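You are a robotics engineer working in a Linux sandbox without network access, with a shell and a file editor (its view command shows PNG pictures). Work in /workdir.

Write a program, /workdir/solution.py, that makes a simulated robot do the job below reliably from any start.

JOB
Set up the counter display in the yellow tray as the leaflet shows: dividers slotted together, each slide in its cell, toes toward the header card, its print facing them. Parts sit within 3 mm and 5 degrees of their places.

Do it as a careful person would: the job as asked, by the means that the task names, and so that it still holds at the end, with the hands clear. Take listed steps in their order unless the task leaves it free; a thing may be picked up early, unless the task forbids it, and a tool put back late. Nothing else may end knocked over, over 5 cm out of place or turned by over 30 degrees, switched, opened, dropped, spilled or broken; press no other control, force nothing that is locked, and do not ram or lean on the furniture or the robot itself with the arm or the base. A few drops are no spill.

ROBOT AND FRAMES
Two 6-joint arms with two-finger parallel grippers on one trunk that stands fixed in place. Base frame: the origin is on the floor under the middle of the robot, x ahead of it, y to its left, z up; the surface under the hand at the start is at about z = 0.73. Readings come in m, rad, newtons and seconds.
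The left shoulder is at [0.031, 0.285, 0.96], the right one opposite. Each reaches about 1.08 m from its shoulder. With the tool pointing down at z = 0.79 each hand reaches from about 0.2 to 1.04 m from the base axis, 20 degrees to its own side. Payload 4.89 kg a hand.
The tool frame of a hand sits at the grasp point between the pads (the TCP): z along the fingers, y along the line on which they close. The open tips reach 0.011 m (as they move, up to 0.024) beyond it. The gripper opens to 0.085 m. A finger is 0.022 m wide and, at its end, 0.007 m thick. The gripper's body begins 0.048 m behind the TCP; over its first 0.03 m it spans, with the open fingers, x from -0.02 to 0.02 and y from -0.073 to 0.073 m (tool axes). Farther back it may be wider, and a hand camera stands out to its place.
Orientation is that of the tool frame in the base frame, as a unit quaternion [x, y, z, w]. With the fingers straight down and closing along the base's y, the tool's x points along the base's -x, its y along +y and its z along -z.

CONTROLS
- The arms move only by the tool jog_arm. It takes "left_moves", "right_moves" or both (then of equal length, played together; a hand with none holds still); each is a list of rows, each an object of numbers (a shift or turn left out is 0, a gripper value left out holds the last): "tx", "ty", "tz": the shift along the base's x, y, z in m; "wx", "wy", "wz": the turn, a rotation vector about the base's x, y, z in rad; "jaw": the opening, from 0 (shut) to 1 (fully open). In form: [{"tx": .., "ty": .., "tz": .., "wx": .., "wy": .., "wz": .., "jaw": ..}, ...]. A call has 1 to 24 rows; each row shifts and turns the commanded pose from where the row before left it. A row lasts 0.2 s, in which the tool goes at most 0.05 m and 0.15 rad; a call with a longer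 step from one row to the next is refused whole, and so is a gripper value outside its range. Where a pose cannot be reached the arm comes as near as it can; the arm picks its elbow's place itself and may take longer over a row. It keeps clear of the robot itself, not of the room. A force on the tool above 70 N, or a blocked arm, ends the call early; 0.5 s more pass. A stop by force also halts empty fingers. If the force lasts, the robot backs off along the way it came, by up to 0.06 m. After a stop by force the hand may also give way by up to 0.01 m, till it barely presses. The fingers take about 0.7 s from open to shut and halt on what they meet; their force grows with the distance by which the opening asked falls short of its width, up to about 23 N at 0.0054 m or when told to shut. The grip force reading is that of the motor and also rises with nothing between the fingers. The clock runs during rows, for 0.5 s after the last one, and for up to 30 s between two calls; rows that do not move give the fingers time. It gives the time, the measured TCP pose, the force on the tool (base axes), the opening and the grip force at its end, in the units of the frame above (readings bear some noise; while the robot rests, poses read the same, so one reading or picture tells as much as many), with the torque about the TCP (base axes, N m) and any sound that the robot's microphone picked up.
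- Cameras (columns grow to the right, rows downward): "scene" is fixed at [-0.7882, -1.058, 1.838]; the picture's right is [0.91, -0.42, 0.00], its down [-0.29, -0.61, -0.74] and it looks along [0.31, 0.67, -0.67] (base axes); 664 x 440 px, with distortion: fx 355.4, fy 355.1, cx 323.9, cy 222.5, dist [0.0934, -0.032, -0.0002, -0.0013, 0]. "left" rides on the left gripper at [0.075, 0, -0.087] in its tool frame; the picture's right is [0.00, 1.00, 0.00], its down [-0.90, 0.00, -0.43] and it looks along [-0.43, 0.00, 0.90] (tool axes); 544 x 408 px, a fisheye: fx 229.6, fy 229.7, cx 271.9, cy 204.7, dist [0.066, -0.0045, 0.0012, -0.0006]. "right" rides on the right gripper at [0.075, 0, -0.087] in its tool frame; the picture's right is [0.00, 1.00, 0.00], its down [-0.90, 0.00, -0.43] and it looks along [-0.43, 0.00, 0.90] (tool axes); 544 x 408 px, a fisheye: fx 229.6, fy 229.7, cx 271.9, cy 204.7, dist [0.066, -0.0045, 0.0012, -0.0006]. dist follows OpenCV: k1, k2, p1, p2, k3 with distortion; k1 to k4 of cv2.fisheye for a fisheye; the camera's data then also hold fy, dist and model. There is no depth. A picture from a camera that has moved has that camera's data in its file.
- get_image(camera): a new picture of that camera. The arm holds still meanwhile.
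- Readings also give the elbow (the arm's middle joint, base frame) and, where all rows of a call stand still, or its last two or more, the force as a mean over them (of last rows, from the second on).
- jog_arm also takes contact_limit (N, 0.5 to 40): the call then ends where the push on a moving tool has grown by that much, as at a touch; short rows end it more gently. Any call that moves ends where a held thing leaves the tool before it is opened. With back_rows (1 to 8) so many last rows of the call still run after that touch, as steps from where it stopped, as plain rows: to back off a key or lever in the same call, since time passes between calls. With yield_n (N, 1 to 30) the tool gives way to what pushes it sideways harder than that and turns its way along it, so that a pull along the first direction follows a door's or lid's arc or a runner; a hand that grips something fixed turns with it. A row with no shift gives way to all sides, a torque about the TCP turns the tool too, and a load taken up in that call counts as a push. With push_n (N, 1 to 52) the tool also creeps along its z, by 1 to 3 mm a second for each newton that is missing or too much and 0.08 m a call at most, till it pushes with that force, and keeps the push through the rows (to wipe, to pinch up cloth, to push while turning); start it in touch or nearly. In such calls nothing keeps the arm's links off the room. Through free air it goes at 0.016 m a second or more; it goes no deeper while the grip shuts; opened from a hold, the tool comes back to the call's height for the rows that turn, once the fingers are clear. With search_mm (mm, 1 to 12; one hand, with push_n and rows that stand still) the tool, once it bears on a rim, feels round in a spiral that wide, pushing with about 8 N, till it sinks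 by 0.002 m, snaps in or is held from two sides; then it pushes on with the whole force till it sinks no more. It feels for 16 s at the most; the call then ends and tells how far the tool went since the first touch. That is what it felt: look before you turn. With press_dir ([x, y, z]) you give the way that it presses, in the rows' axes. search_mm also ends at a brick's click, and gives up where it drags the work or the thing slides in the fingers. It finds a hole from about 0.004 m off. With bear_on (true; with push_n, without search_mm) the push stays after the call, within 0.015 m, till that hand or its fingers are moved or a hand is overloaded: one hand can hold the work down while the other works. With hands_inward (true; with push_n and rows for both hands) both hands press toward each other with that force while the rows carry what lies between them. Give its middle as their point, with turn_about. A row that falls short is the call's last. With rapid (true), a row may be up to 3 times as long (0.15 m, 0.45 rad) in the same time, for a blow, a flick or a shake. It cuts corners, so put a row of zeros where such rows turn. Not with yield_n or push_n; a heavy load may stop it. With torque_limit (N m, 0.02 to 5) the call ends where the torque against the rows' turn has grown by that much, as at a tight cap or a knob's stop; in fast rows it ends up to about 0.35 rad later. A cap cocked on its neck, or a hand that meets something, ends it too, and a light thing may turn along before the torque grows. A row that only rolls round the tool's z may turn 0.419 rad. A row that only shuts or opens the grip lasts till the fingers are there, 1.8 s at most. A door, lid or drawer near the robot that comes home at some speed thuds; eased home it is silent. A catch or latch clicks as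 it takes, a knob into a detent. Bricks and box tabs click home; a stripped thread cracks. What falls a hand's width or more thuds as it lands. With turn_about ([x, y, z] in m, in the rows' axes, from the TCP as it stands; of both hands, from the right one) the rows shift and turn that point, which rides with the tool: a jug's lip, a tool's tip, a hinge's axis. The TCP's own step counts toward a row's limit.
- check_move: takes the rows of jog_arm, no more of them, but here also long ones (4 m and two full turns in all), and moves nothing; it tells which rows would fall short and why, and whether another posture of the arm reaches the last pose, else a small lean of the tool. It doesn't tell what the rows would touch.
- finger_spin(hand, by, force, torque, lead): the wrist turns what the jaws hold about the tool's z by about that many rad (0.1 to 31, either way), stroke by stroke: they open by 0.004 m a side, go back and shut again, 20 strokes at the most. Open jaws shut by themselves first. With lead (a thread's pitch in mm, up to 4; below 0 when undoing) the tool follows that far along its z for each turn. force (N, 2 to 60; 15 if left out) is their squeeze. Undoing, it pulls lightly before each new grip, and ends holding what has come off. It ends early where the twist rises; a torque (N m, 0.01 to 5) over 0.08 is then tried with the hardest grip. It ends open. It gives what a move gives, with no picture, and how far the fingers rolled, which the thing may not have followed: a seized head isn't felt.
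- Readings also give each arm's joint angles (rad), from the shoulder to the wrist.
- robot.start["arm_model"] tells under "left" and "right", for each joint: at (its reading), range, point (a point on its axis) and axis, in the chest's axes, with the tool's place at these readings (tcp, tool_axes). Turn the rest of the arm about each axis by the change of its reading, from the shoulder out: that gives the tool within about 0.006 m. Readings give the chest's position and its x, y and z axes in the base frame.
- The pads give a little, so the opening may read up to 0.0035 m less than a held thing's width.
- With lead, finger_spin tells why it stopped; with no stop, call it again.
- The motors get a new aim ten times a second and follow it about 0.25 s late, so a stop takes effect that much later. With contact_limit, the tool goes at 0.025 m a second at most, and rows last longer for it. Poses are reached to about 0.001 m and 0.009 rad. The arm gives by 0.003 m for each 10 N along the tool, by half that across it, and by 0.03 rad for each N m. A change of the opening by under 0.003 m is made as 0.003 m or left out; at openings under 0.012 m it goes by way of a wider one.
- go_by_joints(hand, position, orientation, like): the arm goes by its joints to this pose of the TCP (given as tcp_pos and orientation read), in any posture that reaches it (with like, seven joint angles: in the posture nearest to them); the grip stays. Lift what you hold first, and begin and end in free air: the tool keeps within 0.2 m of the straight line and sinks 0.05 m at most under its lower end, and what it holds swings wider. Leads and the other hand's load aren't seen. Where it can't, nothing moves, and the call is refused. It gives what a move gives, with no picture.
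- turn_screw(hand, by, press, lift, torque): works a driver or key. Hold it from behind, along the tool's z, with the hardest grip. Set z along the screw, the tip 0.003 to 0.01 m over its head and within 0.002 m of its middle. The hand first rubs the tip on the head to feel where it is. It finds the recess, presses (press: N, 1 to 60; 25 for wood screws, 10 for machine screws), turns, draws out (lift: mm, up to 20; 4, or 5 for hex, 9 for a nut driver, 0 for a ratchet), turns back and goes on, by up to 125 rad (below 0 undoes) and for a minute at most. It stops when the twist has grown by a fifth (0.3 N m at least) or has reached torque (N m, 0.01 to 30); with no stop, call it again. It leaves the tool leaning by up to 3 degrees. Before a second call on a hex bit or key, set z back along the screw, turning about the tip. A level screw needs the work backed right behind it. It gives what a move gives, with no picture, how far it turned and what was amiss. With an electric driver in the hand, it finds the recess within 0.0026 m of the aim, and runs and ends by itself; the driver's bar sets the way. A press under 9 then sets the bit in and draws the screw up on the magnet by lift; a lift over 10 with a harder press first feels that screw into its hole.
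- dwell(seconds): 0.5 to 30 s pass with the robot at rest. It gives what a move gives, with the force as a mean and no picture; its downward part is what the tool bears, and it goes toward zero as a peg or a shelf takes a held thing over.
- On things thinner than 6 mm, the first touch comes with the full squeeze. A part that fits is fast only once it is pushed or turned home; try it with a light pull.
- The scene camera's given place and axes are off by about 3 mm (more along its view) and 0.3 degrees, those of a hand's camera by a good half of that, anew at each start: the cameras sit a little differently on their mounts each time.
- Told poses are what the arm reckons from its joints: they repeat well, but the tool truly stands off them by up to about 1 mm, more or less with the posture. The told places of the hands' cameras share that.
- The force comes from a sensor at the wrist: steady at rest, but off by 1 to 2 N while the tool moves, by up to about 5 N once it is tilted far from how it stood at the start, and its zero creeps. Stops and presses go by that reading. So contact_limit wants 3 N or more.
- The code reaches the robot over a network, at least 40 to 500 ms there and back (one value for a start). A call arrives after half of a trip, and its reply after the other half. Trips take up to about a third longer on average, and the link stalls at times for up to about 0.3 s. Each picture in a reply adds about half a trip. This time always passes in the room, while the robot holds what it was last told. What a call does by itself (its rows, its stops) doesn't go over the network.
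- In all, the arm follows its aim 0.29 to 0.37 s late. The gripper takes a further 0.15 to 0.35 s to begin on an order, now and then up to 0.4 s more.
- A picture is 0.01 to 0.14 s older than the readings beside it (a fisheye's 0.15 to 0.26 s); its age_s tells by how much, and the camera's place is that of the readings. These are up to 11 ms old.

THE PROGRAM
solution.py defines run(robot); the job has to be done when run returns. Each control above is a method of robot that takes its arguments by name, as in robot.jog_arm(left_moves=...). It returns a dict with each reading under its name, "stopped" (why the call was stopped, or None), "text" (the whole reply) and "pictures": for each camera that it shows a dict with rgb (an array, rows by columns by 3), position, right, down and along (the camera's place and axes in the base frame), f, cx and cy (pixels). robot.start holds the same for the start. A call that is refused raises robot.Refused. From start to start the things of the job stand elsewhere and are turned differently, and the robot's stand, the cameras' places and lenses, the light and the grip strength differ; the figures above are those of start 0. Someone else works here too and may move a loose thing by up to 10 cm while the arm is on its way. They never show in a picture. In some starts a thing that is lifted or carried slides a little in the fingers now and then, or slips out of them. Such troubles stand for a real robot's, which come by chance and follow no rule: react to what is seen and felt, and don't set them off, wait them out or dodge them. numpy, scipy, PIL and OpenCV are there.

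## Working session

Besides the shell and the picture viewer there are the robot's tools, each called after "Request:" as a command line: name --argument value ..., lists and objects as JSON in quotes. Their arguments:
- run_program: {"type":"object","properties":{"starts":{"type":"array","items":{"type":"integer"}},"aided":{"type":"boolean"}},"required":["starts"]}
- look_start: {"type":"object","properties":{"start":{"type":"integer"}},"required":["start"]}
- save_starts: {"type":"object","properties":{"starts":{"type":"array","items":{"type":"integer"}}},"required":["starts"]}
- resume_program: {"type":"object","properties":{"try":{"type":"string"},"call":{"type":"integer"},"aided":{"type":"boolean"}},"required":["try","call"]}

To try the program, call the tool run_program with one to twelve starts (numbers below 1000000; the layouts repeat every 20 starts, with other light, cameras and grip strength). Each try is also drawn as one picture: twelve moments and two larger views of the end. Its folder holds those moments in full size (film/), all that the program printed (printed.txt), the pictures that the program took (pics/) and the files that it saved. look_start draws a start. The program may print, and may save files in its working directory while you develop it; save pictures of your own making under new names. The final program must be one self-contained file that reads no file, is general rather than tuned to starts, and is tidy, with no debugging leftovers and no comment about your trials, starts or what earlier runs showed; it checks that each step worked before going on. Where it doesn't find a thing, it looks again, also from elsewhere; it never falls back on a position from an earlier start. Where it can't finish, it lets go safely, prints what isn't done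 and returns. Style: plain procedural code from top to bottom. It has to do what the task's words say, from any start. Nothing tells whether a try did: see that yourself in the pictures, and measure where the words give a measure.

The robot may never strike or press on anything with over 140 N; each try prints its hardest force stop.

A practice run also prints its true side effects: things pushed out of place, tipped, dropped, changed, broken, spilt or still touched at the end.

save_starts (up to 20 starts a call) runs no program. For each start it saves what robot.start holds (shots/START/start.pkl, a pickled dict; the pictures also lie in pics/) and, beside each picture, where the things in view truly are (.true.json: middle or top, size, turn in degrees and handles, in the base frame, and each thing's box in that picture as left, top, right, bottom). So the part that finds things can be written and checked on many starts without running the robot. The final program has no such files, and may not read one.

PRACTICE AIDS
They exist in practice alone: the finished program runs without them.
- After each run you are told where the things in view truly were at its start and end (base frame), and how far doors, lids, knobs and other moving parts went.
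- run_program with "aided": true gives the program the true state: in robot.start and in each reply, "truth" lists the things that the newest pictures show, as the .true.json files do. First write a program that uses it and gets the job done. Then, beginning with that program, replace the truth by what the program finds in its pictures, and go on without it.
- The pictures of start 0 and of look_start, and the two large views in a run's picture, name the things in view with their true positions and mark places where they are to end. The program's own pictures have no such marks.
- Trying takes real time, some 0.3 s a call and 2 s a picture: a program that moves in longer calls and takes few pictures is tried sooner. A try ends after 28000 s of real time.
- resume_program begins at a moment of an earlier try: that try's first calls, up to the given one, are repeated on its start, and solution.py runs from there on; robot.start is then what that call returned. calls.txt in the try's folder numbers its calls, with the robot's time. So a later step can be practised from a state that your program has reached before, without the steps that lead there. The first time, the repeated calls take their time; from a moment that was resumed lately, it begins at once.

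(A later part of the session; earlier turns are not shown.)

Request:
resume_program --try "013_start104" --call 167 --aided true

```text
start 104: the program ran to its end; ended at 486 s after 64 calls; force stops 0; side effects: none; picture: runs/014_start104/film.png
truly, at the start (base frame, m): display tray middle [0.582, 0.162, 0.756], turned -93.0 degrees; three-slot divider middle [0.658, 0.462, 0.755], turned 24.0 degrees; one-slot divider middle [0.643, 0.497, 0.755], turned 24.0 degrees; one-slot divider middle [0.674, 0.428, 0.755], turned 24.0 degrees; one-slot divider middle [0.69, 0.393, 0.755], turned 24.0 degrees; header card middle [0.628, 0.529, 0.805], turned 24.0 degrees; blue slide middle [0.675, -0.126, 0.752], turned -85.0 degrees; blue slide middle [0.488, -0.224, 0.752], turned -86.0 degrees; pink slide middle [0.707, -0.313, 0.752], turned -104.0 degrees; pink slide middle [0.479, -0.047, 0.752], turned -76.0 degrees; orange slide middle [0.536, -0.33, 0.752], turned -99.0 degrees; orange slide middle [0.664, -0.04, 0.752], turned -92.0 degrees; green slide middle [0.493, -0.145, 0.752], turned -85.0 degrees; green slide middle [0.668, -0.224, 0.752], turned -89.0 degrees; card stand middle [0.658, 0.462, 0.741], turned -66.0 degrees
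truly, at the end (base frame, m): display tray middle [0.579, 0.165, 0.756], turned -93.0 degrees; three-slot divider middle [0.578, 0.165, 0.751], turned -93.0 degrees; one-slot divider middle [0.581, 0.232, 0.751], turned -4.0 degrees; one-slot divider middle [0.577, 0.165, 0.751], turned -3.0 degrees; one-slot divider middle [0.573, 0.098, 0.751], turned -4.0 degrees; header card middle [0.629, 0.528, 0.805], turned 24.0 degrees; blue slide middle [0.674, -0.121, 0.752], turned -84.0 degrees; blue slide middle [0.652, 0.193, 0.756], turned -94.0 degrees; pink slide middle [0.707, -0.313, 0.752], turned -104.0 degrees; pink slide middle [0.479, -0.047, 0.752], turned -76.0 degrees; orange slide middle [0.536, -0.33, 0.752], turned -99.0 degrees; orange slide middle [0.664, -0.04, 0.752], turned -92.0 degrees; green slide middle [0.493, -0.145, 0.752], turned -85.0 degrees; green slide middle [0.668, -0.224, 0.752], turned -89.0 degrees; leaflet middle [0.883, 0.025, 0.863], turned -87.0 degrees; card stand middle [0.658, 0.463, 0.741], turned -66.0 degrees
he held thing left the tool; the commanded pose is now the measured one
  wait 403.2 w34.8 g6.6 [-0.5, -0.1, 1.3] None
  wait 404.2 w34.8 g7.2 [-0.3, -0.2, 1.5] None
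  wait 405.2 w34.8 g7.3 [-0.3, 0.2, 1.4] None
open 407.1 w66.2 g0.2 [-0.5, -0.1, -0.9] None
shut 0.034 409.9 w30.3 g22.1 [-0.1, -0.4, 2.1] None
  wait 411.7 w34.8 g1.2 [-0.3, 0.1, -1.1] None
  wait 413.6 w35.2 g2.9 [-0.7, -0.1, -0.9] None
  wait 415.1 w34.4 g8.3 [-0.3, -0.5, -0.6] None
open 417.1 w67.0 g0.1 [-0.2, -0.1, -1.5] None
shut 0.028 420.1 w31.1 g11.9 [-0.8, -0.3, 1.3] None
  wait 421.3 w31.4 g15.1 [-0.2, 0.3, 1.2] None
  wait 422.2 w31.4 g14.8 [-0.3, 0.2, 1.3] None
  wait 423.2 w31.4 g15.3 [-0.4, 0.0, 1.0] None
open 425.2 w66.2 g0.0 [-0.9, 0.1, -1.3] None
shut 0.028 427.8 w31.1 g17.4 [-1.2, -0.1, 2.1] None
  wait 428.8 w31.1 g16.9 [-1.0, 0.0, 1.8] None
  wait 429.8 w31.1 g16.8 [-1.1, -0.1, 1.8] None
  wait 430.7 w31.1 g16.3 [-1.0, -0.2, 1.8] None
open 432.7 w65.9 g0.2 [-0.7, -0.1, -0.6] None
shut 0.028 435.3 w31.1 g15.6 [-0.7, 0.0, 2.1] None
  wait 436.2 w31.1 g16.5 [-0.5, 0.2, 2.0] None
  wait 437.2 w31.1 g16.9 [-0.5, 0.0, 1.8] None
  wait 438.1 w31.1 g17.1 [-0.3, -0.2, 2.0] None
open 439.9 w65.9 g0.1 [-0.2, 0.0, -1.1] None
[687.7 -129.5 820.7] h-86.2 tilt 155.18
[687.7 -129.4 828.7] h-86.2 tilt 155.18
[687.7 -129.3 820.6] h-86.2 tilt 155.18
[687.8 -129.3 812.2] h-86.2 tilt 155.18
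[687.7 -129.5 820.5] h-86.2 tilt 155.18
[687.7 -129.4 828.5] h-86.2 tilt 155.18
[687.7 -129.2 820.4] h-86.2 tilt 155.18
[687.7 -129.7 812.7] h-86.2 tilt 155.18
[687.8 -129.5 820.1] h-86.2 tilt 155.18
[687.8 -129.7 828.3] h-86.2 tilt 155.18
[687.9 -129.6 820.4] h-86.2 tilt 155.18
[687.7 -129.7 813.0] h-86.2 tilt 155.18
[687.8 -129.5 820.3] h-86.2 tilt 155.18
[687.9 -129.4 828.3] h-86.2 tilt 155.18
[687.9 -129.6 820.5] h-86.2 tilt 155.18
[688.1 -129.4 812.7] h-86.2 tilt 155.18
[687.8 -129.4 820.0] h-86.2 tilt 155.18
[688.0 -129.5 828.3] h-86.2 tilt 155.18
[688.1 -129.4 820.9] h-86.2 tilt 155.18
[688.0 -129.4 812.8] h-86.2 tilt 155.18
[687.7 -129.6 820.1] h-86.2 tilt 155.18
[687.6 -129.6 828.3] h-86.2 tilt 155.18
[687.7 -129.7 820.5] h-86.2 tilt 155.18
[687.9 -129.6 812.9] h-86.2 tilt 155.18
still [687.9 -129.6 812.9] h-86.2 tilt 155.18
still [687.9 -129.6 812.9] h-86.2 tilt 155.18
still [687.9 -129.6 812.9] h-86.2 tilt 155.18
still [687.9 -129.6 812.9] h-86.2 tilt 155.18
still [687.9 -129.6 812.9] h-86.2 tilt 155.18
still [687.9 -129.6 812.9] h-86.2 tilt 155.18
64 END real 127 s, sim 486 s, calls 64, looks 3
```

```bash
cd /workdir && ls && git status --short | head -20 && wc -l src/*.py && cat mk.sh && cat src/a_head.py src/b_vision.py
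```

```text
dev
mk.sh
pics
runs
shots
solution.py
src
start0
tab.py
  112 src/a_head.py
  198 src/b_vision.py
  114 src/c_cards.py
  112 src/d_slides.py
  135 src/e_arms.py
   77 src/f_tray.py
  167 src/g_cards.py
  230 src/h_slides.py
   79 src/i_run.py
 1224 total
#!/bin/bash
# mk.sh final | mk.sh [extra dev file]
cd /workdir
if [ "$1" = final ]; then cat src/*.py > solution.py; else cat src/*.py dev/hooks.py $1 > solution.py; fi
python3 -c "import ast;ast.parse(open('solution.py').read())"; python3 -m pyflakes solution.py 2>/dev/null | head
"""Set up the counter display: four dividers, eight slides and the header card, in the leaflet's order."""
from itertools import product
from types import SimpleNamespace

import cv2
import numpy as np
from scipy.ndimage import label
from scipy.optimize import least_squares
from scipy.spatial.transform import Rotation

# Lengths are in m and angles in degrees. A pose is a 4 x 4 matrix in the base frame.
TABLE = 0.73
X, Y, Z = np.eye(3)
CAMERA = np.array([0.075, 0.0, -0.087])     # a hand's camera in its tool frame
JAW_SPAN = 0.085
SIDE = {"left": 1, "right": -1}
OTHER = {"left": "right", "right": "left"}
TRIES = 8
SPARE = 0.010                               # stretch that an arm keeps in hand

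# Tray frame: on the table under the tray's middle, x toward the header slot.
TRAY_X, TRAY_Y = 0.1535, 0.1395
WALL, LINER = 0.003, 0.004
FLOOR, RIM, BACK_RIM = 0.004, 0.040, 0.052
CROSS_X, SLOT_X = -0.002, 0.1485
CELL_X, CELL_Y = 0.146, 0.067               # pitch of the cells

# Card frames: in the middle of the lower edge, x along the card. The header's print faces -y.
CARD, SLOT = 0.003, 0.004
DIVIDER_HIGH, HEADER_HIGH = 0.034, 0.135
LENGTH = {"cross": 0.272, "long": 0.296, "header": 0.270}

# Stand frame: on the table under the stand's middle, x along its cards, y toward the header.
STAND_X, STAND_Y, STAND_BASE, STAND_RAIL = 0.105, 0.096, 0.008, 0.022
STAND_END = ((STAND_X, STAND_RAIL), (0.110, STAND_BASE), (0.110, 0.0))     # x and z of its end's corners
STAND_SLOTS, HEADER_SLOT = (-0.076, -0.038, 0.0, 0.038), 0.076

# Slide frame: under the middle of the sole, x toward the toes.
STRAP, STRAP_LONG = 0.0135, 0.0476          # x of the strap's middle, and its length
SLIDE_OPEN, SLIDE_SHUT = 0.066, 0.034
CARRY = 0.062                               # height of a carried slide above its place
# For each colour: its hues, and the mix of red, green and blue that sets it off from grey and yellow.
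HUES = {"blue": (190, 230), "pink": (315, 355), "orange": (15, 38), "green": (95, 150)}
TINT = {"blue": (-1, 0, 1), "pink": (1, -1.5, 0.5), "orange": (1.3, -1.4, 0.1), "green": (-0.8, 1.1, -0.3)}
# The pen strokes (mm; right, down, right, down ...) of the word on a slide's heel.
WORDS = {"left": ((-9.4, -2.7, -9.4, 2.7, -6.0, 2.7), (-0.9, -2.7, -4.1, -2.7, -4.1, 2.7, -0.9, 2.7), (-4.1, 0, -1.1, 0),
                  (4.6, -2.7, 1.4, -2.7, 1.4, 2.7), (1.4, 0, 4.4, 0), (5.8, -2.7, 10.2, -2.7), (8.0, -2.7, 8.0, 2.7)),
         "right": ((-10.1, 1.9, -10.1, -2.4, -8.2, -2.4, -7.6, -1.3, -8.3, -0.2, -10.1, -0.2), (-8.5, -0.2, -7.3, 1.9),
                   (-5.6, -2.4, -5.6, 1.9), (-0.6, -2.2, -2.6, -2.4, -3.8, -1.1, -3.8, 0.8, -2.6, 1.9, -0.6, 1.7, -0.6, 0),
                   (1.3, -2.4, 1.3, 1.9), (1.3, -0.3, 4.4, -0.3), (4.4, -2.4, 4.4, 1.9), (6.1, -2.4, 10.0, -2.4),
                   (8.1, -2.4, 8.1, 1.9))}
YELLOW, BROWN, WHITE, LIGHT, ANY = (0.5, 0.5, -1), (1, 0, -1), (0, 0, 1), (0.5, 0.5, 0), (0, 0, 0)


class Trouble(Exception):
    """A step that could not be done."""


# ---------------------------------------------------------------- poses

def pose(at=(0, 0, 0), yaw=0.0, pitch=0.0, roll=0.0):
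    matrix = np.eye(4)
    matrix[:3, :3] = Rotation.from_euler("ZYX", [yaw, pitch, roll], degrees=True).as_matrix()
    matrix[:3, 3] = at
    return matrix


HEADER_PLACE = pose((SLOT_X, 0, FLOOR), -90)


def step_pose(step):
    """The pose given by a shift and a rotation vector (rad)."""
    matrix = np.eye(4)
    matrix[:3, :3] = Rotation.from_rotvec(step[3:]).as_matrix()
    matrix[:3, 3] = step[:3]
    return matrix


def tool(at, yaw=0.0, lean=0.0):
    """A tool pose: fingers down, closing along y, camera toward -x; lean brings the wrist toward -x."""
    return pose(at, yaw) @ pose(pitch=180 - lean)


def shifted(frame, by):
    return pose(by) @ frame


def inverse(frame):
    return np.linalg.inv(frame)


def placed(frame, points):
    return np.asarray(points, float) @ frame[:3, :3].T + frame[:3, 3]


def yaw_of(frame):
    return np.degrees(np.arctan2(frame[1, 0], frame[0, 0]))


def tilt_of(frame):
    return np.degrees(np.arccos(np.clip(frame[2, 2], -1, 1)))


def gap(one, other):
    """Distance and angle between two poses."""
    turn = Rotation.from_matrix(one[:3, :3].T @ other[:3, :3]).magnitude()
    return np.linalg.norm(one[:3, 3] - other[:3, 3]), np.degrees(turn)


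def wrapped(angle):
    return (angle + 180) % 360 - 180


# ---------------------------------------------------------------- pictures

def make_view(picture, mount):
    """A picture with its camera pose, a white balance and a mask of the pixels that show the room."""
    told = np.eye(4)
    told[:3, :3] = np.column_stack([picture["right"], picture["down"], picture["along"]])
    told[:3, :3] = Rotation.from_matrix(told[:3, :3]).as_matrix()
    told[:3, 3] = picture["position"]
    rgb = np.asarray(picture["rgb"], np.float32)
    smooth = cv2.GaussianBlur(rgb, (0, 0), 1.0)
    high, low = smooth.max(2), smooth.min(2)
    bright = np.percentile(high, 90)
    grey = (high - low < 0.2 * high) & (high > 0.5 * bright) & (high < 250)
    white = np.median(smooth[grey], axis=0) if grey.sum() > 500 else np.ones(3, np.float32)
    dark = np.uint8((high < 0.3 * bright) & (high - low < 0.1 * bright))
    dark = cv2.morphologyEx(dark, cv2.MORPH_OPEN, np.ones((5, 5), np.uint8))
    return {"rgb": rgb * (white.mean() / white / bright).astype(np.float32), "told": told,
            "pose": told @ step_pose(mount), "clear": 1 - cv2.dilate(dark, np.ones((9, 9), np.uint8)),
            "focal": np.array([picture["f"], picture["fy"]]), "centre": np.array([picture["cx"], picture["cy"]]),
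            "lens": np.asarray(picture["dist"], float)}


def project(view, points):
    local = (np.asarray(points, float) - view["pose"][:3, 3]) @ view["pose"][:3, :3]
    radius = np.hypot(local[..., 0], local[..., 1]) + 1e-12
    angle = np.arctan2(radius, local[..., 2])
    bent = angle * np.polyval(np.r_[view["lens"][::-1], 1.0], np.minimum(angle, 1.5) ** 2)
    return view["centre"] + view["focal"] * local[..., :2] * (bent / radius)[..., None]


def sample(image, pixels):
    """The image's values at an array of pixels; 0 outside."""
    grid = np.asarray(pixels, np.float32).reshape(len(pixels), -1, 2)
    values = cv2.remap(image, grid, None, cv2.INTER_NEAREST if image.dtype == np.uint8 else cv2.INTER_LINEAR)
    return values.reshape(pixels.shape[:-1] + image.shape[2:])


def plan_view(view, frame, half_x, half_y, cell):
    """The picture as it falls on the xy plane of a frame (rows along x), its mask, and the points."""
    x, y = np.meshgrid(np.arange(-half_x, half_x + cell / 2, cell), np.arange(-half_y, half_y + cell / 2, cell),
                       indexing="ij")
    points = placed(frame, np.stack([x, y, np.zeros_like(x)], -1))
    pixels = project(view, points)
    return sample(view["rgb"], pixels), sample(view["clear"], pixels) > 0, points


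def hue_and_saturation(rgb):
    hsv = cv2.cvtColor(cv2.GaussianBlur(rgb, (0, 0), 0.8), cv2.COLOR_RGB2HSV)
    return hsv[..., 0], hsv[..., 1]


def blobs(mask, least):
    """The connected parts of a mask that have at least so many cells, largest first."""
    count, labels, stats, _ = cv2.connectedComponentsWithStats(mask.astype(np.uint8))
    order = sorted(range(1, count), key=lambda k: -stats[k, cv2.CC_STAT_AREA])
    return [labels == k for k in order if stats[k, cv2.CC_STAT_AREA] >= least]


# ---------------------------------------------------------------- fitting models to edges
# A model is an array of edge points; each has its place, the edge's direction, the direction
# toward its brighter side, and the mix of red, green and blue in which that side is brighter
# (with the mix ANY, every change of colour counts).

def edge(start, end, toward, mix, spacing=0.006):
    start, end = np.array(start, float), np.array(end, float)
    length = np.linalg.norm(end - start)
    count = max(1, int(length / spacing))
    return np.array([[start + (end - start) * (k + 0.5) / count, (end - start) / length, toward, mix]
                     for k in range(count)], float)


def find_edges(view, frame, model, reach):
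    """Searches across each model edge. Gives the pixel found, the normal there, its contrast, and
    whether the place is in sight at all."""
    points = placed(frame, model[:, 0])
    pixels = project(view, points)
    along = project(view, points + 1e-3 * model[:, 1] @ frame[:3, :3].T) - pixels
    along /= np.linalg.norm(along, axis=1, keepdims=True) + 1e-12
    across = along[:, ::-1] * [1, -1]
    toward = project(view, points + 1e-3 * model[:, 2] @ frame[:3, :3].T) - pixels
    across *= np.sign(np.sum(across * toward, axis=1, keepdims=True))
    offsets = np.arange(-reach - 1.5, reach + 1.51, 0.25)
    grid = (pixels[:, None, None] + offsets[:, None, None] * across[:, None, None]
            + np.arange(-2, 3)[:, None] * along[:, None, None])
    profile = sample(view["rgb"], grid).mean(axis=2)
    change, middle = profile[:, 6:] - profile[:, :-6], offsets[3:-3]
    rise = np.where(model[:, 3].any(axis=1, keepdims=True), np.einsum("nsc,nc->ns", change, model[:, 3]),
                    np.linalg.norm(change, axis=2) / 2)
    peak = np.zeros(rise.shape, bool)
    peak[:, 3:-3] = (rise[:, 3:-3] >= rise[:, 2:-4]) & (rise[:, 3:-3] > rise[:, 4:-2])
    best = np.clip(np.argmax(np.where(peak, rise, 0) / (1 + (middle / reach) ** 2), axis=1), 3, len(middle) - 4)
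    rows = np.arange(len(model))
    before, top, after = rise[rows, best - 3], rise[rows, best], rise[rows, best + 3]
    offset = middle[best] + np.clip(0.375 * (after - before) / np.maximum(2 * top - before - after, 1e-6), -0.4, 0.4)
    found = pixels + offset[:, None] * across
    in_sight = sample(view["clear"], pixels[:, None] + np.array([-2.0, 2.0])[:, None] * across[:, None]).all(axis=1)
    return found, across, np.where(peak[rows, best] & in_sight, top, 0), in_sight


def agreement(view, frame, model):
    """The share of a model's visible edge points that lie on an edge in the picture."""
    model = model(view, frame) if callable(model) else model
    found, across, contrast, in_sight = find_edges(view, frame, model, 2)
    miss = np.sum((project(view, placed(frame, model[:, 0])) - found) * across, axis=1)
    return np.sum((np.abs(miss) < 1.2) & (contrast > 0.025)) / max(in_sight.sum(), 25)


def fit(arrange, spread, reaches):
    """Finds the parameters (zero at first, with this spread) for which the models lie on the pictures' edges.
    arrange(parameters) lists (view, frame, model); a model may be a function of view and frame."""
    spread = np.asarray(spread, float)
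    scaled = np.zeros(len(spread))
    for reach in reaches:
        scene = arrange(scaled * spread)
        models = [model(view, frame) if callable(model) else model for view, frame, model in scene]
        finds = [find_edges(view, frame, model, reach) for (view, frame, _), model in zip(scene, models)]
        weight = np.clip((np.concatenate([found[2] for found in finds]) - 0.015) / 0.06, 0, 1)

        def cost(values):
            miss = np.concatenate([np.sum((project(view, placed(frame, model[:, 0])) - found[0]) * found[1], axis=1)
                                   for (view, frame, _), model, found in zip(arrange(values * spread), models, finds)])
            return np.r_[weight * np.sign(miss) * np.sqrt(np.log1p((miss / max(0.4, reach / 5)) ** 2)), values]

        scaled = least_squares(cost, scaled, max_nfev=25, xtol=1e-5, ftol=1e-5).x
    return scaled * spread


def fit_pose(views, frame, model, spread, reaches=(6, 4, 2, 2)):
    """Fits one model; gives its pose and agreement. The spread holds shifts and turns in its frame; 0 fixes one."""
    spread = np.r_[spread[:3], np.radians(spread[3:])]
    free = np.eye(6)[spread > 0]
    values = fit(lambda v: [(view, frame @ step_pose(v @ free), model) for view in views], spread[spread > 0], reaches)
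    frame = frame @ step_pose(values @ free)
    return frame, np.mean([agreement(view, frame, model) for view in views])


def best_of(fits):
    return max(fits, key=lambda found: found[1], default=(None, 0))


def flat(shift, turn):
    """The spread of a thing that lies on a level surface."""
    return np.array([shift, shift, 0, 0, 0, turn])


# ---------------------------------------------------------------- the tray

def tray_model(view, frame):
    """The tray's outline as a camera sees it, and the inner edges of its rim."""
    x, y, _ = placed(inverse(frame), view["pose"][:3, 3])
    inner_y, inner_front, inner_back = TRAY_Y - WALL - LINER, WALL + LINER - TRAY_X, TRAY_X - WALL - 2 * LINER
    edges = [edge((TRAY_X - WALL, -0.134, BACK_RIM), (TRAY_X - WALL, 0.134, BACK_RIM), X, LIGHT)]
    for side in (1, -1):
        z = 0.0007 if side * y > TRAY_Y else RIM
        edges.append(edge((-0.148, side * TRAY_Y, z), (0.135, side * TRAY_Y, z), -side * Y, YELLOW))
        z = 0.0007 if side * x > TRAY_X else BACK_RIM if side > 0 else RIM
        edges.append(edge((side * TRAY_X, -0.134, z), (side * TRAY_X, 0.134, z), -side * X, YELLOW))
        for a, b in ((-0.142, -0.012), (0.008, 0.138)):
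            edges.append(edge((a, side * inner_y, RIM), (b, side * inner_y, RIM), side * Y, LIGHT))
        for a, b in ((0.01 * side, 0.058 * side), (0.076 * side, 0.128 * side)):
            edges.append(edge((inner_front, a, RIM), (inner_front, b, RIM), -X, LIGHT))
            edges.append(edge((inner_back, a, RIM), (inner_back, b, RIM), X, LIGHT))
    return np.concatenate(edges)


def fit_tray(view, guess, reaches=(6, 4, 2, 2)):
    """The tray's pose near a guess, and the lesser agreement of its lengthwise and its crosswise edges."""
    tray, _ = fit_pose([view], guess, tray_model, flat(0.01, 3), reaches)
    model = tray_model(view, tray)
    lengthwise = np.abs(model[:, 1, 0]) > 0.5
    return tray, min(agreement(view, tray, model[lengthwise]), agreement(view, tray, model[~lengthwise]))


def search_tray(view):
    """The tray's pose from a picture that shows all or most of it, or None."""
    cell = 0.003
    rgb, clear, points = plan_view(view, pose((0.7, 0.0, TABLE + RIM)), 0.45, 0.6, cell)
    hue, saturation = hue_and_saturation(rgb)
    yellow = ((hue > 39) & (hue < 68) & (saturation > 0.3) & clear).astype(np.uint8)
    yellow = cv2.morphologyEx(yellow, cv2.MORPH_CLOSE, np.ones((7, 7), np.uint8))
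    for blob in blobs(yellow, 0.02 / cell ** 2)[:1]:
        middle, _, angle = cv2.minAreaRect(points[blob][:, :2].astype(np.float32))
        fits = [fit_tray(view, pose((*middle, TABLE), angle + turn), (14, 8, 4, 2)) for turn in (0, 90, 180, 270)]
        tray, share = best_of(fits)
        if share > 0.55:
            return tray
    return None


def fit_mount(views, tray):
    """How a camera really sits on its hand, from pictures of the tray taken with the hand turned about."""
    def arrange(values):
        frame = tray @ pose((values[0], values[1], 0), values[2])
        return [(dict(view, pose=view["told"] @ step_pose(values[3:])), frame, tray_model) for view in views]

    values = fit(arrange, [0.01, 0.01, 3] + [0.002] * 3 + [0.003] * 3, (12, 8, 4, 2, 2))
    return values[3:], arrange(values)[0][1], min(agreement(*part) for part in arrange(values))bash: git: command not found
```

```bash
cd /workdir && cat src/c_cards.py src/d_slides.py
```

```text
# ---------------------------------------------------------------- the cards and their stand

def top_model(half, y=0.0, z=DIVIDER_HIGH):
    """The white upper edge of a divider."""
    return np.concatenate([edge((-half, y + side * CARD / 2, z), (half, y + side * CARD / 2, z), -side * Y, WHITE)
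                           for side in (1, -1)])


def card_model(kind):
    """The outline of a card, and of its slots, that a camera sees from above and to one side."""
    half, high = LENGTH[kind] / 2, HEADER_HIGH if kind == "header" else DIVIDER_HIGH

    def outline(view, frame):
        camera = placed(inverse(frame), view["pose"][:3, 3])
        near = np.sign(camera[1]) * CARD / 2
        edges = [edge((0.004 - half, near, 0), (half - 0.004, near, 0), Z, ANY),
                 edge((0.004 - half, -near, high), (half - 0.004, -near, high), -Z, ANY)]
        for end in (half, -half):
            y = -near if (camera[0] - end) * end > 0 else near
            edges.append(edge((end, y, 0.003), (end, y, high - 0.003), -X * np.sign(end), ANY, 0.003))
        low, top = (0.003, 0.015) if kind == "long" else (0.019, 0.029)
        for slot in {"cross": (-CELL_Y, 0, CELL_Y), "long": (0,), "header": ()}[kind]:
            for side in (1, -1):
                x = slot + side * SLOT / 2
                y = -near if (camera[0] - x) * side < 0 else near
                edges.append(edge((x, y, low), (x, y, top), -side * X, YELLOW, 0.002))
        return np.concatenate(edges)

    return outline


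def stand_model(slots):
    """The stand with dividers in these slots."""
    tops = [top_model(0.1, y, STAND_BASE + DIVIDER_HIGH) for y in slots]

    def outline(view, frame):
        x, y, z = placed(inverse(frame), view["pose"][:3, 3])
        low = 0 if y < -STAND_Y else STAND_BASE
        edges = [edge((-0.08, -STAND_Y, low), (0.08, -STAND_Y, low), Y, BROWN, 0.004)]
        for side in (1, -1):
            out, high = max(STAND_END, key=lambda corner: (corner[0] - side * x) / (z - corner[1]))
            edges += [edge((side * out, slot + 0.01, high), (side * out, slot + 0.028, high), -side * X, BROWN, 0.003)
                      for slot in STAND_SLOTS]
        return np.concatenate(edges + tops)

    return outline


def shows_print(view, header):
    """Whether the blue print of the header card is seen at this place."""
    rgb, clear, _ = plan_view(view, header @ pose((0, 0, 0.09), roll=90), 0.12, 0.025, 0.005)
    hue, saturation = hue_and_saturation(rgb)
    blue = (hue > 195) & (hue < 245) & (saturation > 0.3) & clear
    return placed(inverse(header), view["pose"][:3, 3])[1] < 0 and blue.sum() > 0.4 * max(clear.sum(), 100)


def in_stand(slot):
    return pose((0, slot, STAND_BASE))


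def search_stand(view, slots):
    """The pose of the stand, with the header card and with dividers in these slots, or None."""
    cell, size = 0.004, 81
    below = view["pose"][:2, 3] + 0.2 * view["pose"][:2, 2]
    rgb, clear, points = plan_view(view, pose((*below, TABLE + STAND_BASE + DIVIDER_HIGH)), 0.4, 0.4, cell)
    hue, saturation = hue_and_saturation(plan_view(view, pose((*below, TABLE + STAND_RAIL)), 0.4, 0.4, cell)[0])
    brown = np.float32((hue > 15) & (hue < 42) & (saturation > 0.25) & (saturation < 0.7) & clear)
    ridge = cv2.morphologyEx(rgb[..., 2], cv2.MORPH_TOPHAT, np.ones((5, 5), np.uint8))
    ridge = cv2.GaussianBlur(np.clip(ridge / 0.2, 0, 1) * cv2.dilate(brown, np.ones((7, 7), np.uint8)), (0, 0), 0.8)
    x, y = (np.indices((size, size)) - size // 2) * cell
    guesses = []
    for yaw in range(0, 180, 4):
        along, across, _ = np.moveaxis(placed(pose(yaw=-yaw), np.dstack([x, y, 0 * x])), -1, 0)
        inside = (np.abs(along) < STAND_X) & (np.abs(across) < 0.085)
        around = (np.abs(along) < 0.13) & (np.abs(across) < 0.11) & ~inside
        filled = cv2.filter2D(brown, -1, np.float32(inside / inside.sum() - 0.5 * around / around.sum()))
        for turn in (1, -1):
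            lines = (np.abs(along) < 0.09) & (np.abs(turn * across[..., None] - slots) < cell * 0.7).any(axis=-1)
            score = filled + cv2.filter2D(ridge, -1, np.float32(lines / max(lines.sum(), 1)))
            best = np.unravel_index(np.argmax(score), score.shape)
            guesses.append((score[best], yaw + 90 - 90 * turn, *points[best][:2]))
    starts = [pose((x, y, TABLE), yaw) @ pose(slip * Y) for _, yaw, x, y in sorted(guesses)
              for slip in (0, 0.015, -0.038, 0.038)]
    starts = [start for start in starts if shows_print(view, start @ in_stand(HEADER_SLOT))][-40:]
    frame, share = best_of(fit_pose([view], start, stand_model(slots), flat(0.015, 4), (10, 6, 3, 2))
                           for start in starts)
    return frame if share > 0.65 else None


def notch_depth(view, card):
    """How much darker a divider's upper edge is where the three-slot one has its outer slots."""
    spots = np.array([[(side * CELL_Y + x, 0, DIVIDER_HIGH) for x in (-0.018, -0.001, 0.001, 0.018)]
                      for side in (1, -1)])
    white = sample(view["rgb"], project(view, placed(card, spots)))[..., 2]
    return np.mean(white[:, [0, 3]]) - np.mean(white[:, [1, 2]])


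def seated(view, kind, place):
    """Whether a card is seen standing at this place, at its full depth."""
    if kind == "header":
        card, share = fit_pose([view], place, card_model(kind), [0.002, 0, 0.005, 1, 2, 0])
        return share > 0.55 and gap(card, place)[0] < 0.0025 and abs(card[2, 0]) < 0.02
    far = -np.sign(placed(inverse(place), view["pose"][:3, 3])[1]) * CARD / 2
    lifts = np.arange(-20, 21) * 0.0005
    for side in (1, -1):
        spots = [[(side * x, far, DIVIDER_HIGH + lift) for x in np.linspace(0.02, 0.11, 30)] for lift in lifts]
        rgb = sample(view["rgb"], project(view, placed(place, spots)))
        yellow = np.median(rgb @ YELLOW / (rgb @ LIGHT + 0.01), axis=1)
        rise = yellow[8:] - yellow[:-8]
        if rise.max() < 0.15 or not -0.002 < lifts[4 + np.argmax(rise)] < 0.004:
            return False
    return True


# ---------------------------------------------------------------- the slides

def slide_parts():
    """The corners of three convex bodies that make up a slide: heel, forefoot and strap."""
    along = np.array([-67, -66, -63.5, -59, -53, -45, -25, -10, 5, 20, 35, 46, 54, 60, 64, 66.2, 67]) / 1000
    half = np.array([0, 7.4, 13.2, 16.8, 19.1, 19.8, 19.6, 20.3, 23.9, 25.5, 25.8, 24.2, 21.2, 17.2, 12.5, 5.3, 0])
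    sole = np.array([(x * shrink, side * y * shrink, z) for x, y in zip(along, half / 1000) for side in (1, -1)
                     for z, shrink in ((0.0005, 0.94), (0.006, 1.0), (0.015, 1.01))])
    strap = [(x, wide * np.cos(a), 0.014 + (top - 0.014) * np.sin(a) ** 0.62)
             for x, wide, top in ((-0.0106, 0.022, 0.043), (0.0135, 0.0245, 0.036), (0.037, 0.026, 0.0265))
             for a in np.linspace(0, 3.14, 13)]
    return [sole[sole[:, 0] < -0.005], sole[sole[:, 0] > -0.015], np.array(strap)]


def slide_model(colour, squash=1.0):
    """The outline that a slide of this colour shows to a camera; a grip on the strap squashes it lengthwise."""
    parts = [(part - STRAP * X) * (squash, 1, 1) + STRAP * X for part in slide_parts()]

    def outline(view, frame):
        pixels = [project(view, placed(frame, part)).astype(np.float32) for part in parts]
        orders = [cv2.convexHull(corners, returnPoints=False)[:, 0] for corners in pixels]
        edges = []
        for k, (part, order) in enumerate(zip(parts, orders)):
            for a, b in zip(part[order], part[np.roll(order, 1)]):
                if np.linalg.norm(a - b) > 1e-4:
                    inward = part.mean(axis=0) - (a + b) / 2
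                    edges += [(k, point) for point in edge(a, b, inward / np.linalg.norm(inward), TINT[colour], 0.004)]
        spots = project(view, placed(frame, [point[0] for _, point in edges]))
        return np.array([point for (k, point), spot in zip(edges, spots.tolist())
                         if all(cv2.pointPolygonTest(pixels[j][orders[j]], spot, True) < -0.2
                                for j in range(len(parts)) if j != k)])

    return outline


def fit_slide(view, guess, colour, reaches=(8, 5, 3, 2)):
    return fit_pose([view], guess, slide_model(colour), flat(0.01, 8), reaches)


def fit_either_way(view, guess, colour):
    """As fit_slide, where it is not known which end is the heel."""
    return best_of(fit_slide(view, guess @ pose(yaw=turn), colour) for turn in (0, 180))


def colour_mask(rgb, colour):
    hue, saturation = hue_and_saturation(rgb)
    return np.uint8((hue > HUES[colour][0]) & (hue < HUES[colour][1]) & (saturation > 0.22))


def search_slides(view, colour):
    """The poses of the slides of this colour that stand on the table or on the tray's floor."""
    cell = 0.003
    rgb, clear, points = plan_view(view, pose((0.7, -0.1, TABLE + 0.02)), 0.45, 0.7, cell)
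    mask = cv2.morphologyEx(colour_mask(rgb, colour) * clear, cv2.MORPH_OPEN, np.ones((3, 3), np.uint8))
    groups = []
    for blob in blobs(mask, 0.003 / cell ** 2):
        spots = points[blob][:, :2]
        if len(spots) < 0.011 / cell ** 2:
            groups.append(spots)
        elif len(spots) < 0.022 / cell ** 2:
            offsets = (spots - spots.mean(axis=0)) @ np.linalg.eigh(np.cov(spots.T))[1]
            groups += [spots[side * offset > 0] for offset in offsets.T for side in (1, -1)]
    fits = []
    for spots in groups:
        axis = np.linalg.eigh(np.cov(spots.T))[1][:, 1]
        guess = pose((*spots.mean(axis=0), TABLE), np.degrees(np.arctan2(axis[1], axis[0])))
        fits.append(fit_either_way(view, guess, colour))
    return [slide for slide, share in sorted(fits, key=lambda found: -found[1]) if share > 0.6]


def search_stray(views, colour, near, others):
    """The pose, however tilted, of the highest slide that these pictures show near a point, or None.
    The space that has its colour in all pictures, less that of the other slides, tells where to start."""
    across, up = np.arange(-0.16, 0.16, 0.004), np.arange(0, 0.12, 0.004)
    grid = np.stack(np.meshgrid(across, across, up, indexing="ij"), -1) + (near[0], near[1], TABLE)
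    solid = np.all([sample(colour_mask(view["rgb"], colour), project(view, grid)) for view in views], axis=0)
    for other in others:
        x, y, z = np.moveaxis(placed(inverse(other), grid), -1, 0)
        solid &= (np.abs(x) > 0.07) | (np.abs(y) > 0.03) | (z > np.where(x < -0.02, 0.03, 0.045))
    labels, count = label(solid)
    bodies = [grid[labels == k + 1] for k in range(count) if np.sum(labels == k + 1) > 300]
    found = []
    for body in sorted(bodies, key=lambda body: np.linalg.norm((body.mean(axis=0) - near)[:2]))[:2]:
        axis = np.linalg.eigh(np.cov(body.T))[1][:, 2]
        yaw, pitch = np.degrees([np.arctan2(axis[1], axis[0]), -np.arcsin(axis[2])])
        starts = [pose(body.mean(axis=0), yaw, pitch, roll) @ pose(yaw=turn) @ pose((-0.003, 0, -0.016))
                  for roll in range(0, 360, 45) for turn in (0, 180)]
        fits = [fit_pose(views, start, slide_model(colour), [0.01] * 3 + [25, 10, 10], (12, 7, 4)) for start in starts]
        slide, share = fit_pose(views, best_of(fits)[0], slide_model(colour), [0.005] * 3 + [10, 5, 5])
        if share > 0.5:
            found.append(slide)
    return max(found, key=lambda slide: placed(slide, 0.016 * Z)[2], default=None)


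def word_scores(view, slide):
    """How well each foot's word matches the print on a slide's heel."""
    cell = 0.00025
    grey = plan_view(view, slide @ pose((-0.053, 0, 0.015), 180), 0.0065, 0.0135, cell)[0].mean(axis=2)

    def relief(image):
        return cv2.GaussianBlur(image, (0, 0), 1.5) - cv2.GaussianBlur(image, (0, 0), 6)

    scores = {}
    for foot, strokes in WORDS.items():
        ink = np.zeros(grey.shape, np.uint8)
        lines = [np.int32(16 * (np.reshape(stroke, (-1, 2)) / 1000 + (0.0135, 0.0065)) / cell) for stroke in strokes]
        cv2.polylines(ink, lines, False, 255, 4, cv2.LINE_AA, 4)
        word = relief(-cv2.GaussianBlur(np.float32(ink), (0, 0), 1.5))[10:-10, 12:-12]
        scores[foot] = cv2.matchTemplate(relief(grey), word, cv2.TM_CCOEFF_NORMED).max()
    return scores
```

```bash
cd /workdir && cat src/e_arms.py src/f_tray.py
```

```text
# ---------------------------------------------------------------- moving and looking
# The work's state w holds the robot, its newest readings and what has been found.

def note(w, reply):
    for hand in SIDE:
        w.at[hand] = pose(reply[hand + "_tcp_pos"])
        w.at[hand][:3, :3] = Rotation.from_quat(reply[hand + "_orientation"]).as_matrix()
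        w.width[hand] = reply[hand + "_grip_width"]
        if w.holds[hand]:
            w.spot = w.at[hand][:3, 3]
        w.holds[hand] = w.width[hand] > 0.001 and reply[hand + "_finger_force"] > 2


def jog(w, hand, steps, opening=None, **options):
    """Plays steps (shift and rotation vector) and lets the arm settle. Tells why it stopped early, if it did."""
    rows = [dict(zip(("tx", "ty", "tz", "wx", "wy", "wz"), map(float, step))) for step in steps]
    rows += [{"tz": 0.0} for _ in range(2)]
    if opening is not None:
        rows[0]["jaw"] = float(opening / JAW_SPAN)
    for first in range(0, len(rows), 24):
        reply = w.robot.jog_arm(**{hand + "_moves": rows[first:first + 24]}, **options)
        note(w, reply)
        if reply["stopped"]:
            return reply["stopped"]
    return None


def heading(frame):
    """The yaw of a tool pose."""
    return np.degrees(np.arctan2(-frame[0, 1], frame[1, 1]))


def between(start, end, part):
    """A tool pose part of the way to another; the yaw never passes the wrist's dead end at 180 degrees."""
    spin = heading(end) - heading(start)
    rest = Rotation.from_matrix((pose(yaw=-spin) @ end @ inverse(start))[:3, :3]).as_rotvec()
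    frame = pose(yaw=spin * part) @ step_pose(np.r_[0, 0, 0, rest * part]) @ start
    frame[:3, 3] = start[:3, 3] + part * (end[:3, 3] - start[:3, 3])
    return frame


def steps_to(start, end, pace):
    """Even steps between two tool poses."""
    turn = np.radians(2 * gap(start, between(start, end, 0.5))[1])
    count = int(max(gap(start, end)[0] / pace, turn / min(0.13, pace * 5))) + 1
    frames = [between(start, end, part) for part in np.linspace(0, 1, count + 1)]
    return [np.r_[after[:3, 3] - before[:3, 3], Rotation.from_matrix((after @ inverse(before))[:3, :3]).as_rotvec()]
            for before, after in zip(frames, frames[1:])]


def move(w, hand, *targets, pace=0.04, opening=None, **options):
    """Moves the tool through these poses; it is a trouble if it does not get there."""
    route = [w.at[hand], *targets]
    steps = [step for start, end in zip(route, route[1:]) for step in steps_to(start, end, pace)]
    stopped = jog(w, hand, steps, opening, **options)
    distance, angle = gap(w.at[hand], targets[-1])
    if stopped or distance > 0.005 or angle > 2:
        raise Trouble(f"the {hand} hand did not get to its place ({stopped or 'out of reach'})")


def feel(w, hand, target, force=4, pace=0.004):
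    """Moves the tool gently toward a pose until it touches. Gives the distance that is left."""
    jog(w, hand, steps_to(w.at[hand], target, pace), contact_limit=force)
    return gap(w.at[hand], target)[0]


def set_jaws(w, hand, opening):
    jog(w, hand, [np.zeros(6)], opening)


def let_go(w, hand, opening, lift=0.04):
    set_jaws(w, hand, opening)
    move(w, hand, shifted(w.at[hand], lift * Z), pace=0.02)


def slack(hand, target):
    """How much farther the arm could stretch than it must for this tool pose."""
    wrist = target[:3, 3] - 0.242 * target[:3, 2] - (0.06, 0.42 * SIDE[hand], 0.96)
    azimuth = np.arctan2(wrist[1], wrist[0]) + SIDE[hand] * np.arcsin(0.127 / max(np.hypot(*wrist[:2]), 0.2))
    ahead = np.array([np.cos(azimuth), np.sin(azimuth), 0])
    link = np.cross(target[:3, 2], np.cross(Z, ahead))
    joint = wrist - 0.1 * link / np.linalg.norm(link)
    return 0.817 - np.hypot(joint @ ahead, joint[2])


def within_reach(hand, target):
    """The pose itself, or one nearer to the arm if it is too far away."""
    toward = np.array([0.06 - target[0, 3], 0.42 * SIDE[hand] - target[1, 3], 0])
    while slack(hand, target) < SPARE:
        target = shifted(target, 0.005 * toward / np.linalg.norm(toward))
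    return target


def raised(frame, height):
    return shifted(frame, max(0, height - frame[2, 3]) * Z)


def travel(w, hand, target, height=TABLE + 0.19, **options):
    """Goes up to this height, across, and down to the target."""
    start, end = raised(w.at[hand], height), raised(target, height)
    parts = np.linspace(0, 1, 2 + int(abs(heading(end) - heading(start)) / 30))
    clear = [raised(w.at[hand], min(height, w.at[hand][2, 3] + 0.06))]
    move(w, hand, *clear, *[within_reach(hand, between(start, end, part)) for part in parts], target, **options)


def park(w, hand):
    place = tool((0.45, 0.45 * SIDE[hand], TABLE + 0.27))
    if gap(w.at[hand], place)[0] > 0.01:
        travel(w, hand, place)


def camera_at(at, yaw=0.0, lean=0.0):
    """The tool pose that puts the hand's camera at this point."""
    return tool(at, yaw, lean) @ pose(-CAMERA)


def look(w, hand):
    return make_view(w.robot.get_image(camera=hand)["pictures"][hand], w.mount[hand])


def look_from(w, hand, target, height=TABLE + 0.19):
    travel(w, hand, within_reach(hand, target), height, opening=None if w.holds[hand] else JAW_SPAN)
    return look(w, hand)


def facing(frame):
    """The frame, turned half round if need be so that its x points away from the robot."""
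    return frame if frame[0, 0] >= 0 else frame @ pose(yaw=180)


def camera_over(frame, at, yaw=0.0, lean=0.0):
    """As camera_at, but relative to a thing's frame as the robot faces it."""
    return facing(frame) @ camera_at(at, yaw, lean)


# ---------------------------------------------------------------- finding and shifting the tray

def find_tray(w, hand):
    for x, y in ((0.6, 0.05), (0.7, 0.12), (0.55, -0.05)):
        tray = search_tray(look_from(w, hand, camera_at((x, y, TABLE + 0.4))))
        if tray is not None:
            w.tray = tray
            return
    raise Trouble("the tray was not found")


def see_tray(w, view):
    tray, share = fit_tray(view, w.tray)
    if share < 0.33:
        raise Trouble("the tray is not where it was")
    w.tray = tray


def calibrate(w, hand):
    """Finds how this hand's camera sits on its mount."""
    park(w, OTHER[hand])
    if w.tray is None:
        find_tray(w, hand)
    places = (((-0.03, 0, 0.30), 0, -10), ((0, -0.03, 0.29), 90, -10),
              ((-0.22, 0, 0.22), 0, 25), ((0, 0.03, 0.29), -90, -10))
    views = [look_from(w, hand, camera_over(w.tray, *place)) for place in places]
    mount, tray, share = fit_mount(views, w.tray)
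    if share < 0.65:
        raise Trouble("the pictures of the tray do not agree")
    w.mount[hand], w.tray = mount, tray


def shove_tray(w, distance):
    """Slides the tray away from the robot, or toward it, with two fingertips on its near wall."""
    inside = TRAY_X - WALL - (LINER if w.tray[0, 0] > 0 else 2 * LINER)
    touch = tool((0.011 - inside, 0, 0.031)) if distance < 0 else tool((-TRAY_X - 0.0147, 0, 0.031), lean=25)
    start = shifted(touch, -0.012 * np.sign(distance) * X)
    see_tray(w, look_from(w, "left", facing(w.tray) @ shifted(start, 0.13 * Z)))
    front = facing(w.tray)
    move(w, "left", front @ shifted(start, 0.035 * Z), pace=0.02)
    if feel(w, "left", front @ start) > 0.004:
        raise Trouble("the fingers met something beside the tray's wall")
    feel(w, "left", front @ shifted(touch, distance * X), 12, 0.003)
    w.tray = shifted(w.tray, front[:3, 0] * (front[:3, 0] @ (w.at["left"] - front @ touch)[:3, 3]))
    w.shoved += distance
    clear = shifted(w.at["left"], front[:3, 0] * -0.008 * np.sign(distance))
    move(w, "left", clear, shifted(clear, 0.04 * Z), pace=0.01)
    see_tray(w, look_from(w, "left", camera_over(w.tray, (-0.03, 0, 0.32), 0, -10)))


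def all_in_reach(tray):
    header = tray @ HEADER_PLACE
    cells = [tray @ cell_of(colour, foot) for colour in HUES for foot in SIDE]
    return header_grip([header]) is not None and slide_grip(cells) is not None


def draw_tray_near(w):
    """Draws the tray toward the robot if an arm would not reach all its places."""
    for _ in range(3):
        toward = -facing(w.tray)[:3, 0]
        pulls = [pull for pull in np.arange(0, 0.13, 0.003)
                 if all_in_reach(shifted(w.tray, (pull - 0.006) * toward))]
        if not pulls:
            break
        if pulls[0] == 0:
            return
        park(w, "right")
        shove_tray(w, -pulls[0] - 0.006)
    raise Trouble("the tray is out of reach")


def put_tray_back(w):
    if w.shoved < -0.02:
        park(w, "right")
        shove_tray(w, -w.shoved)
```

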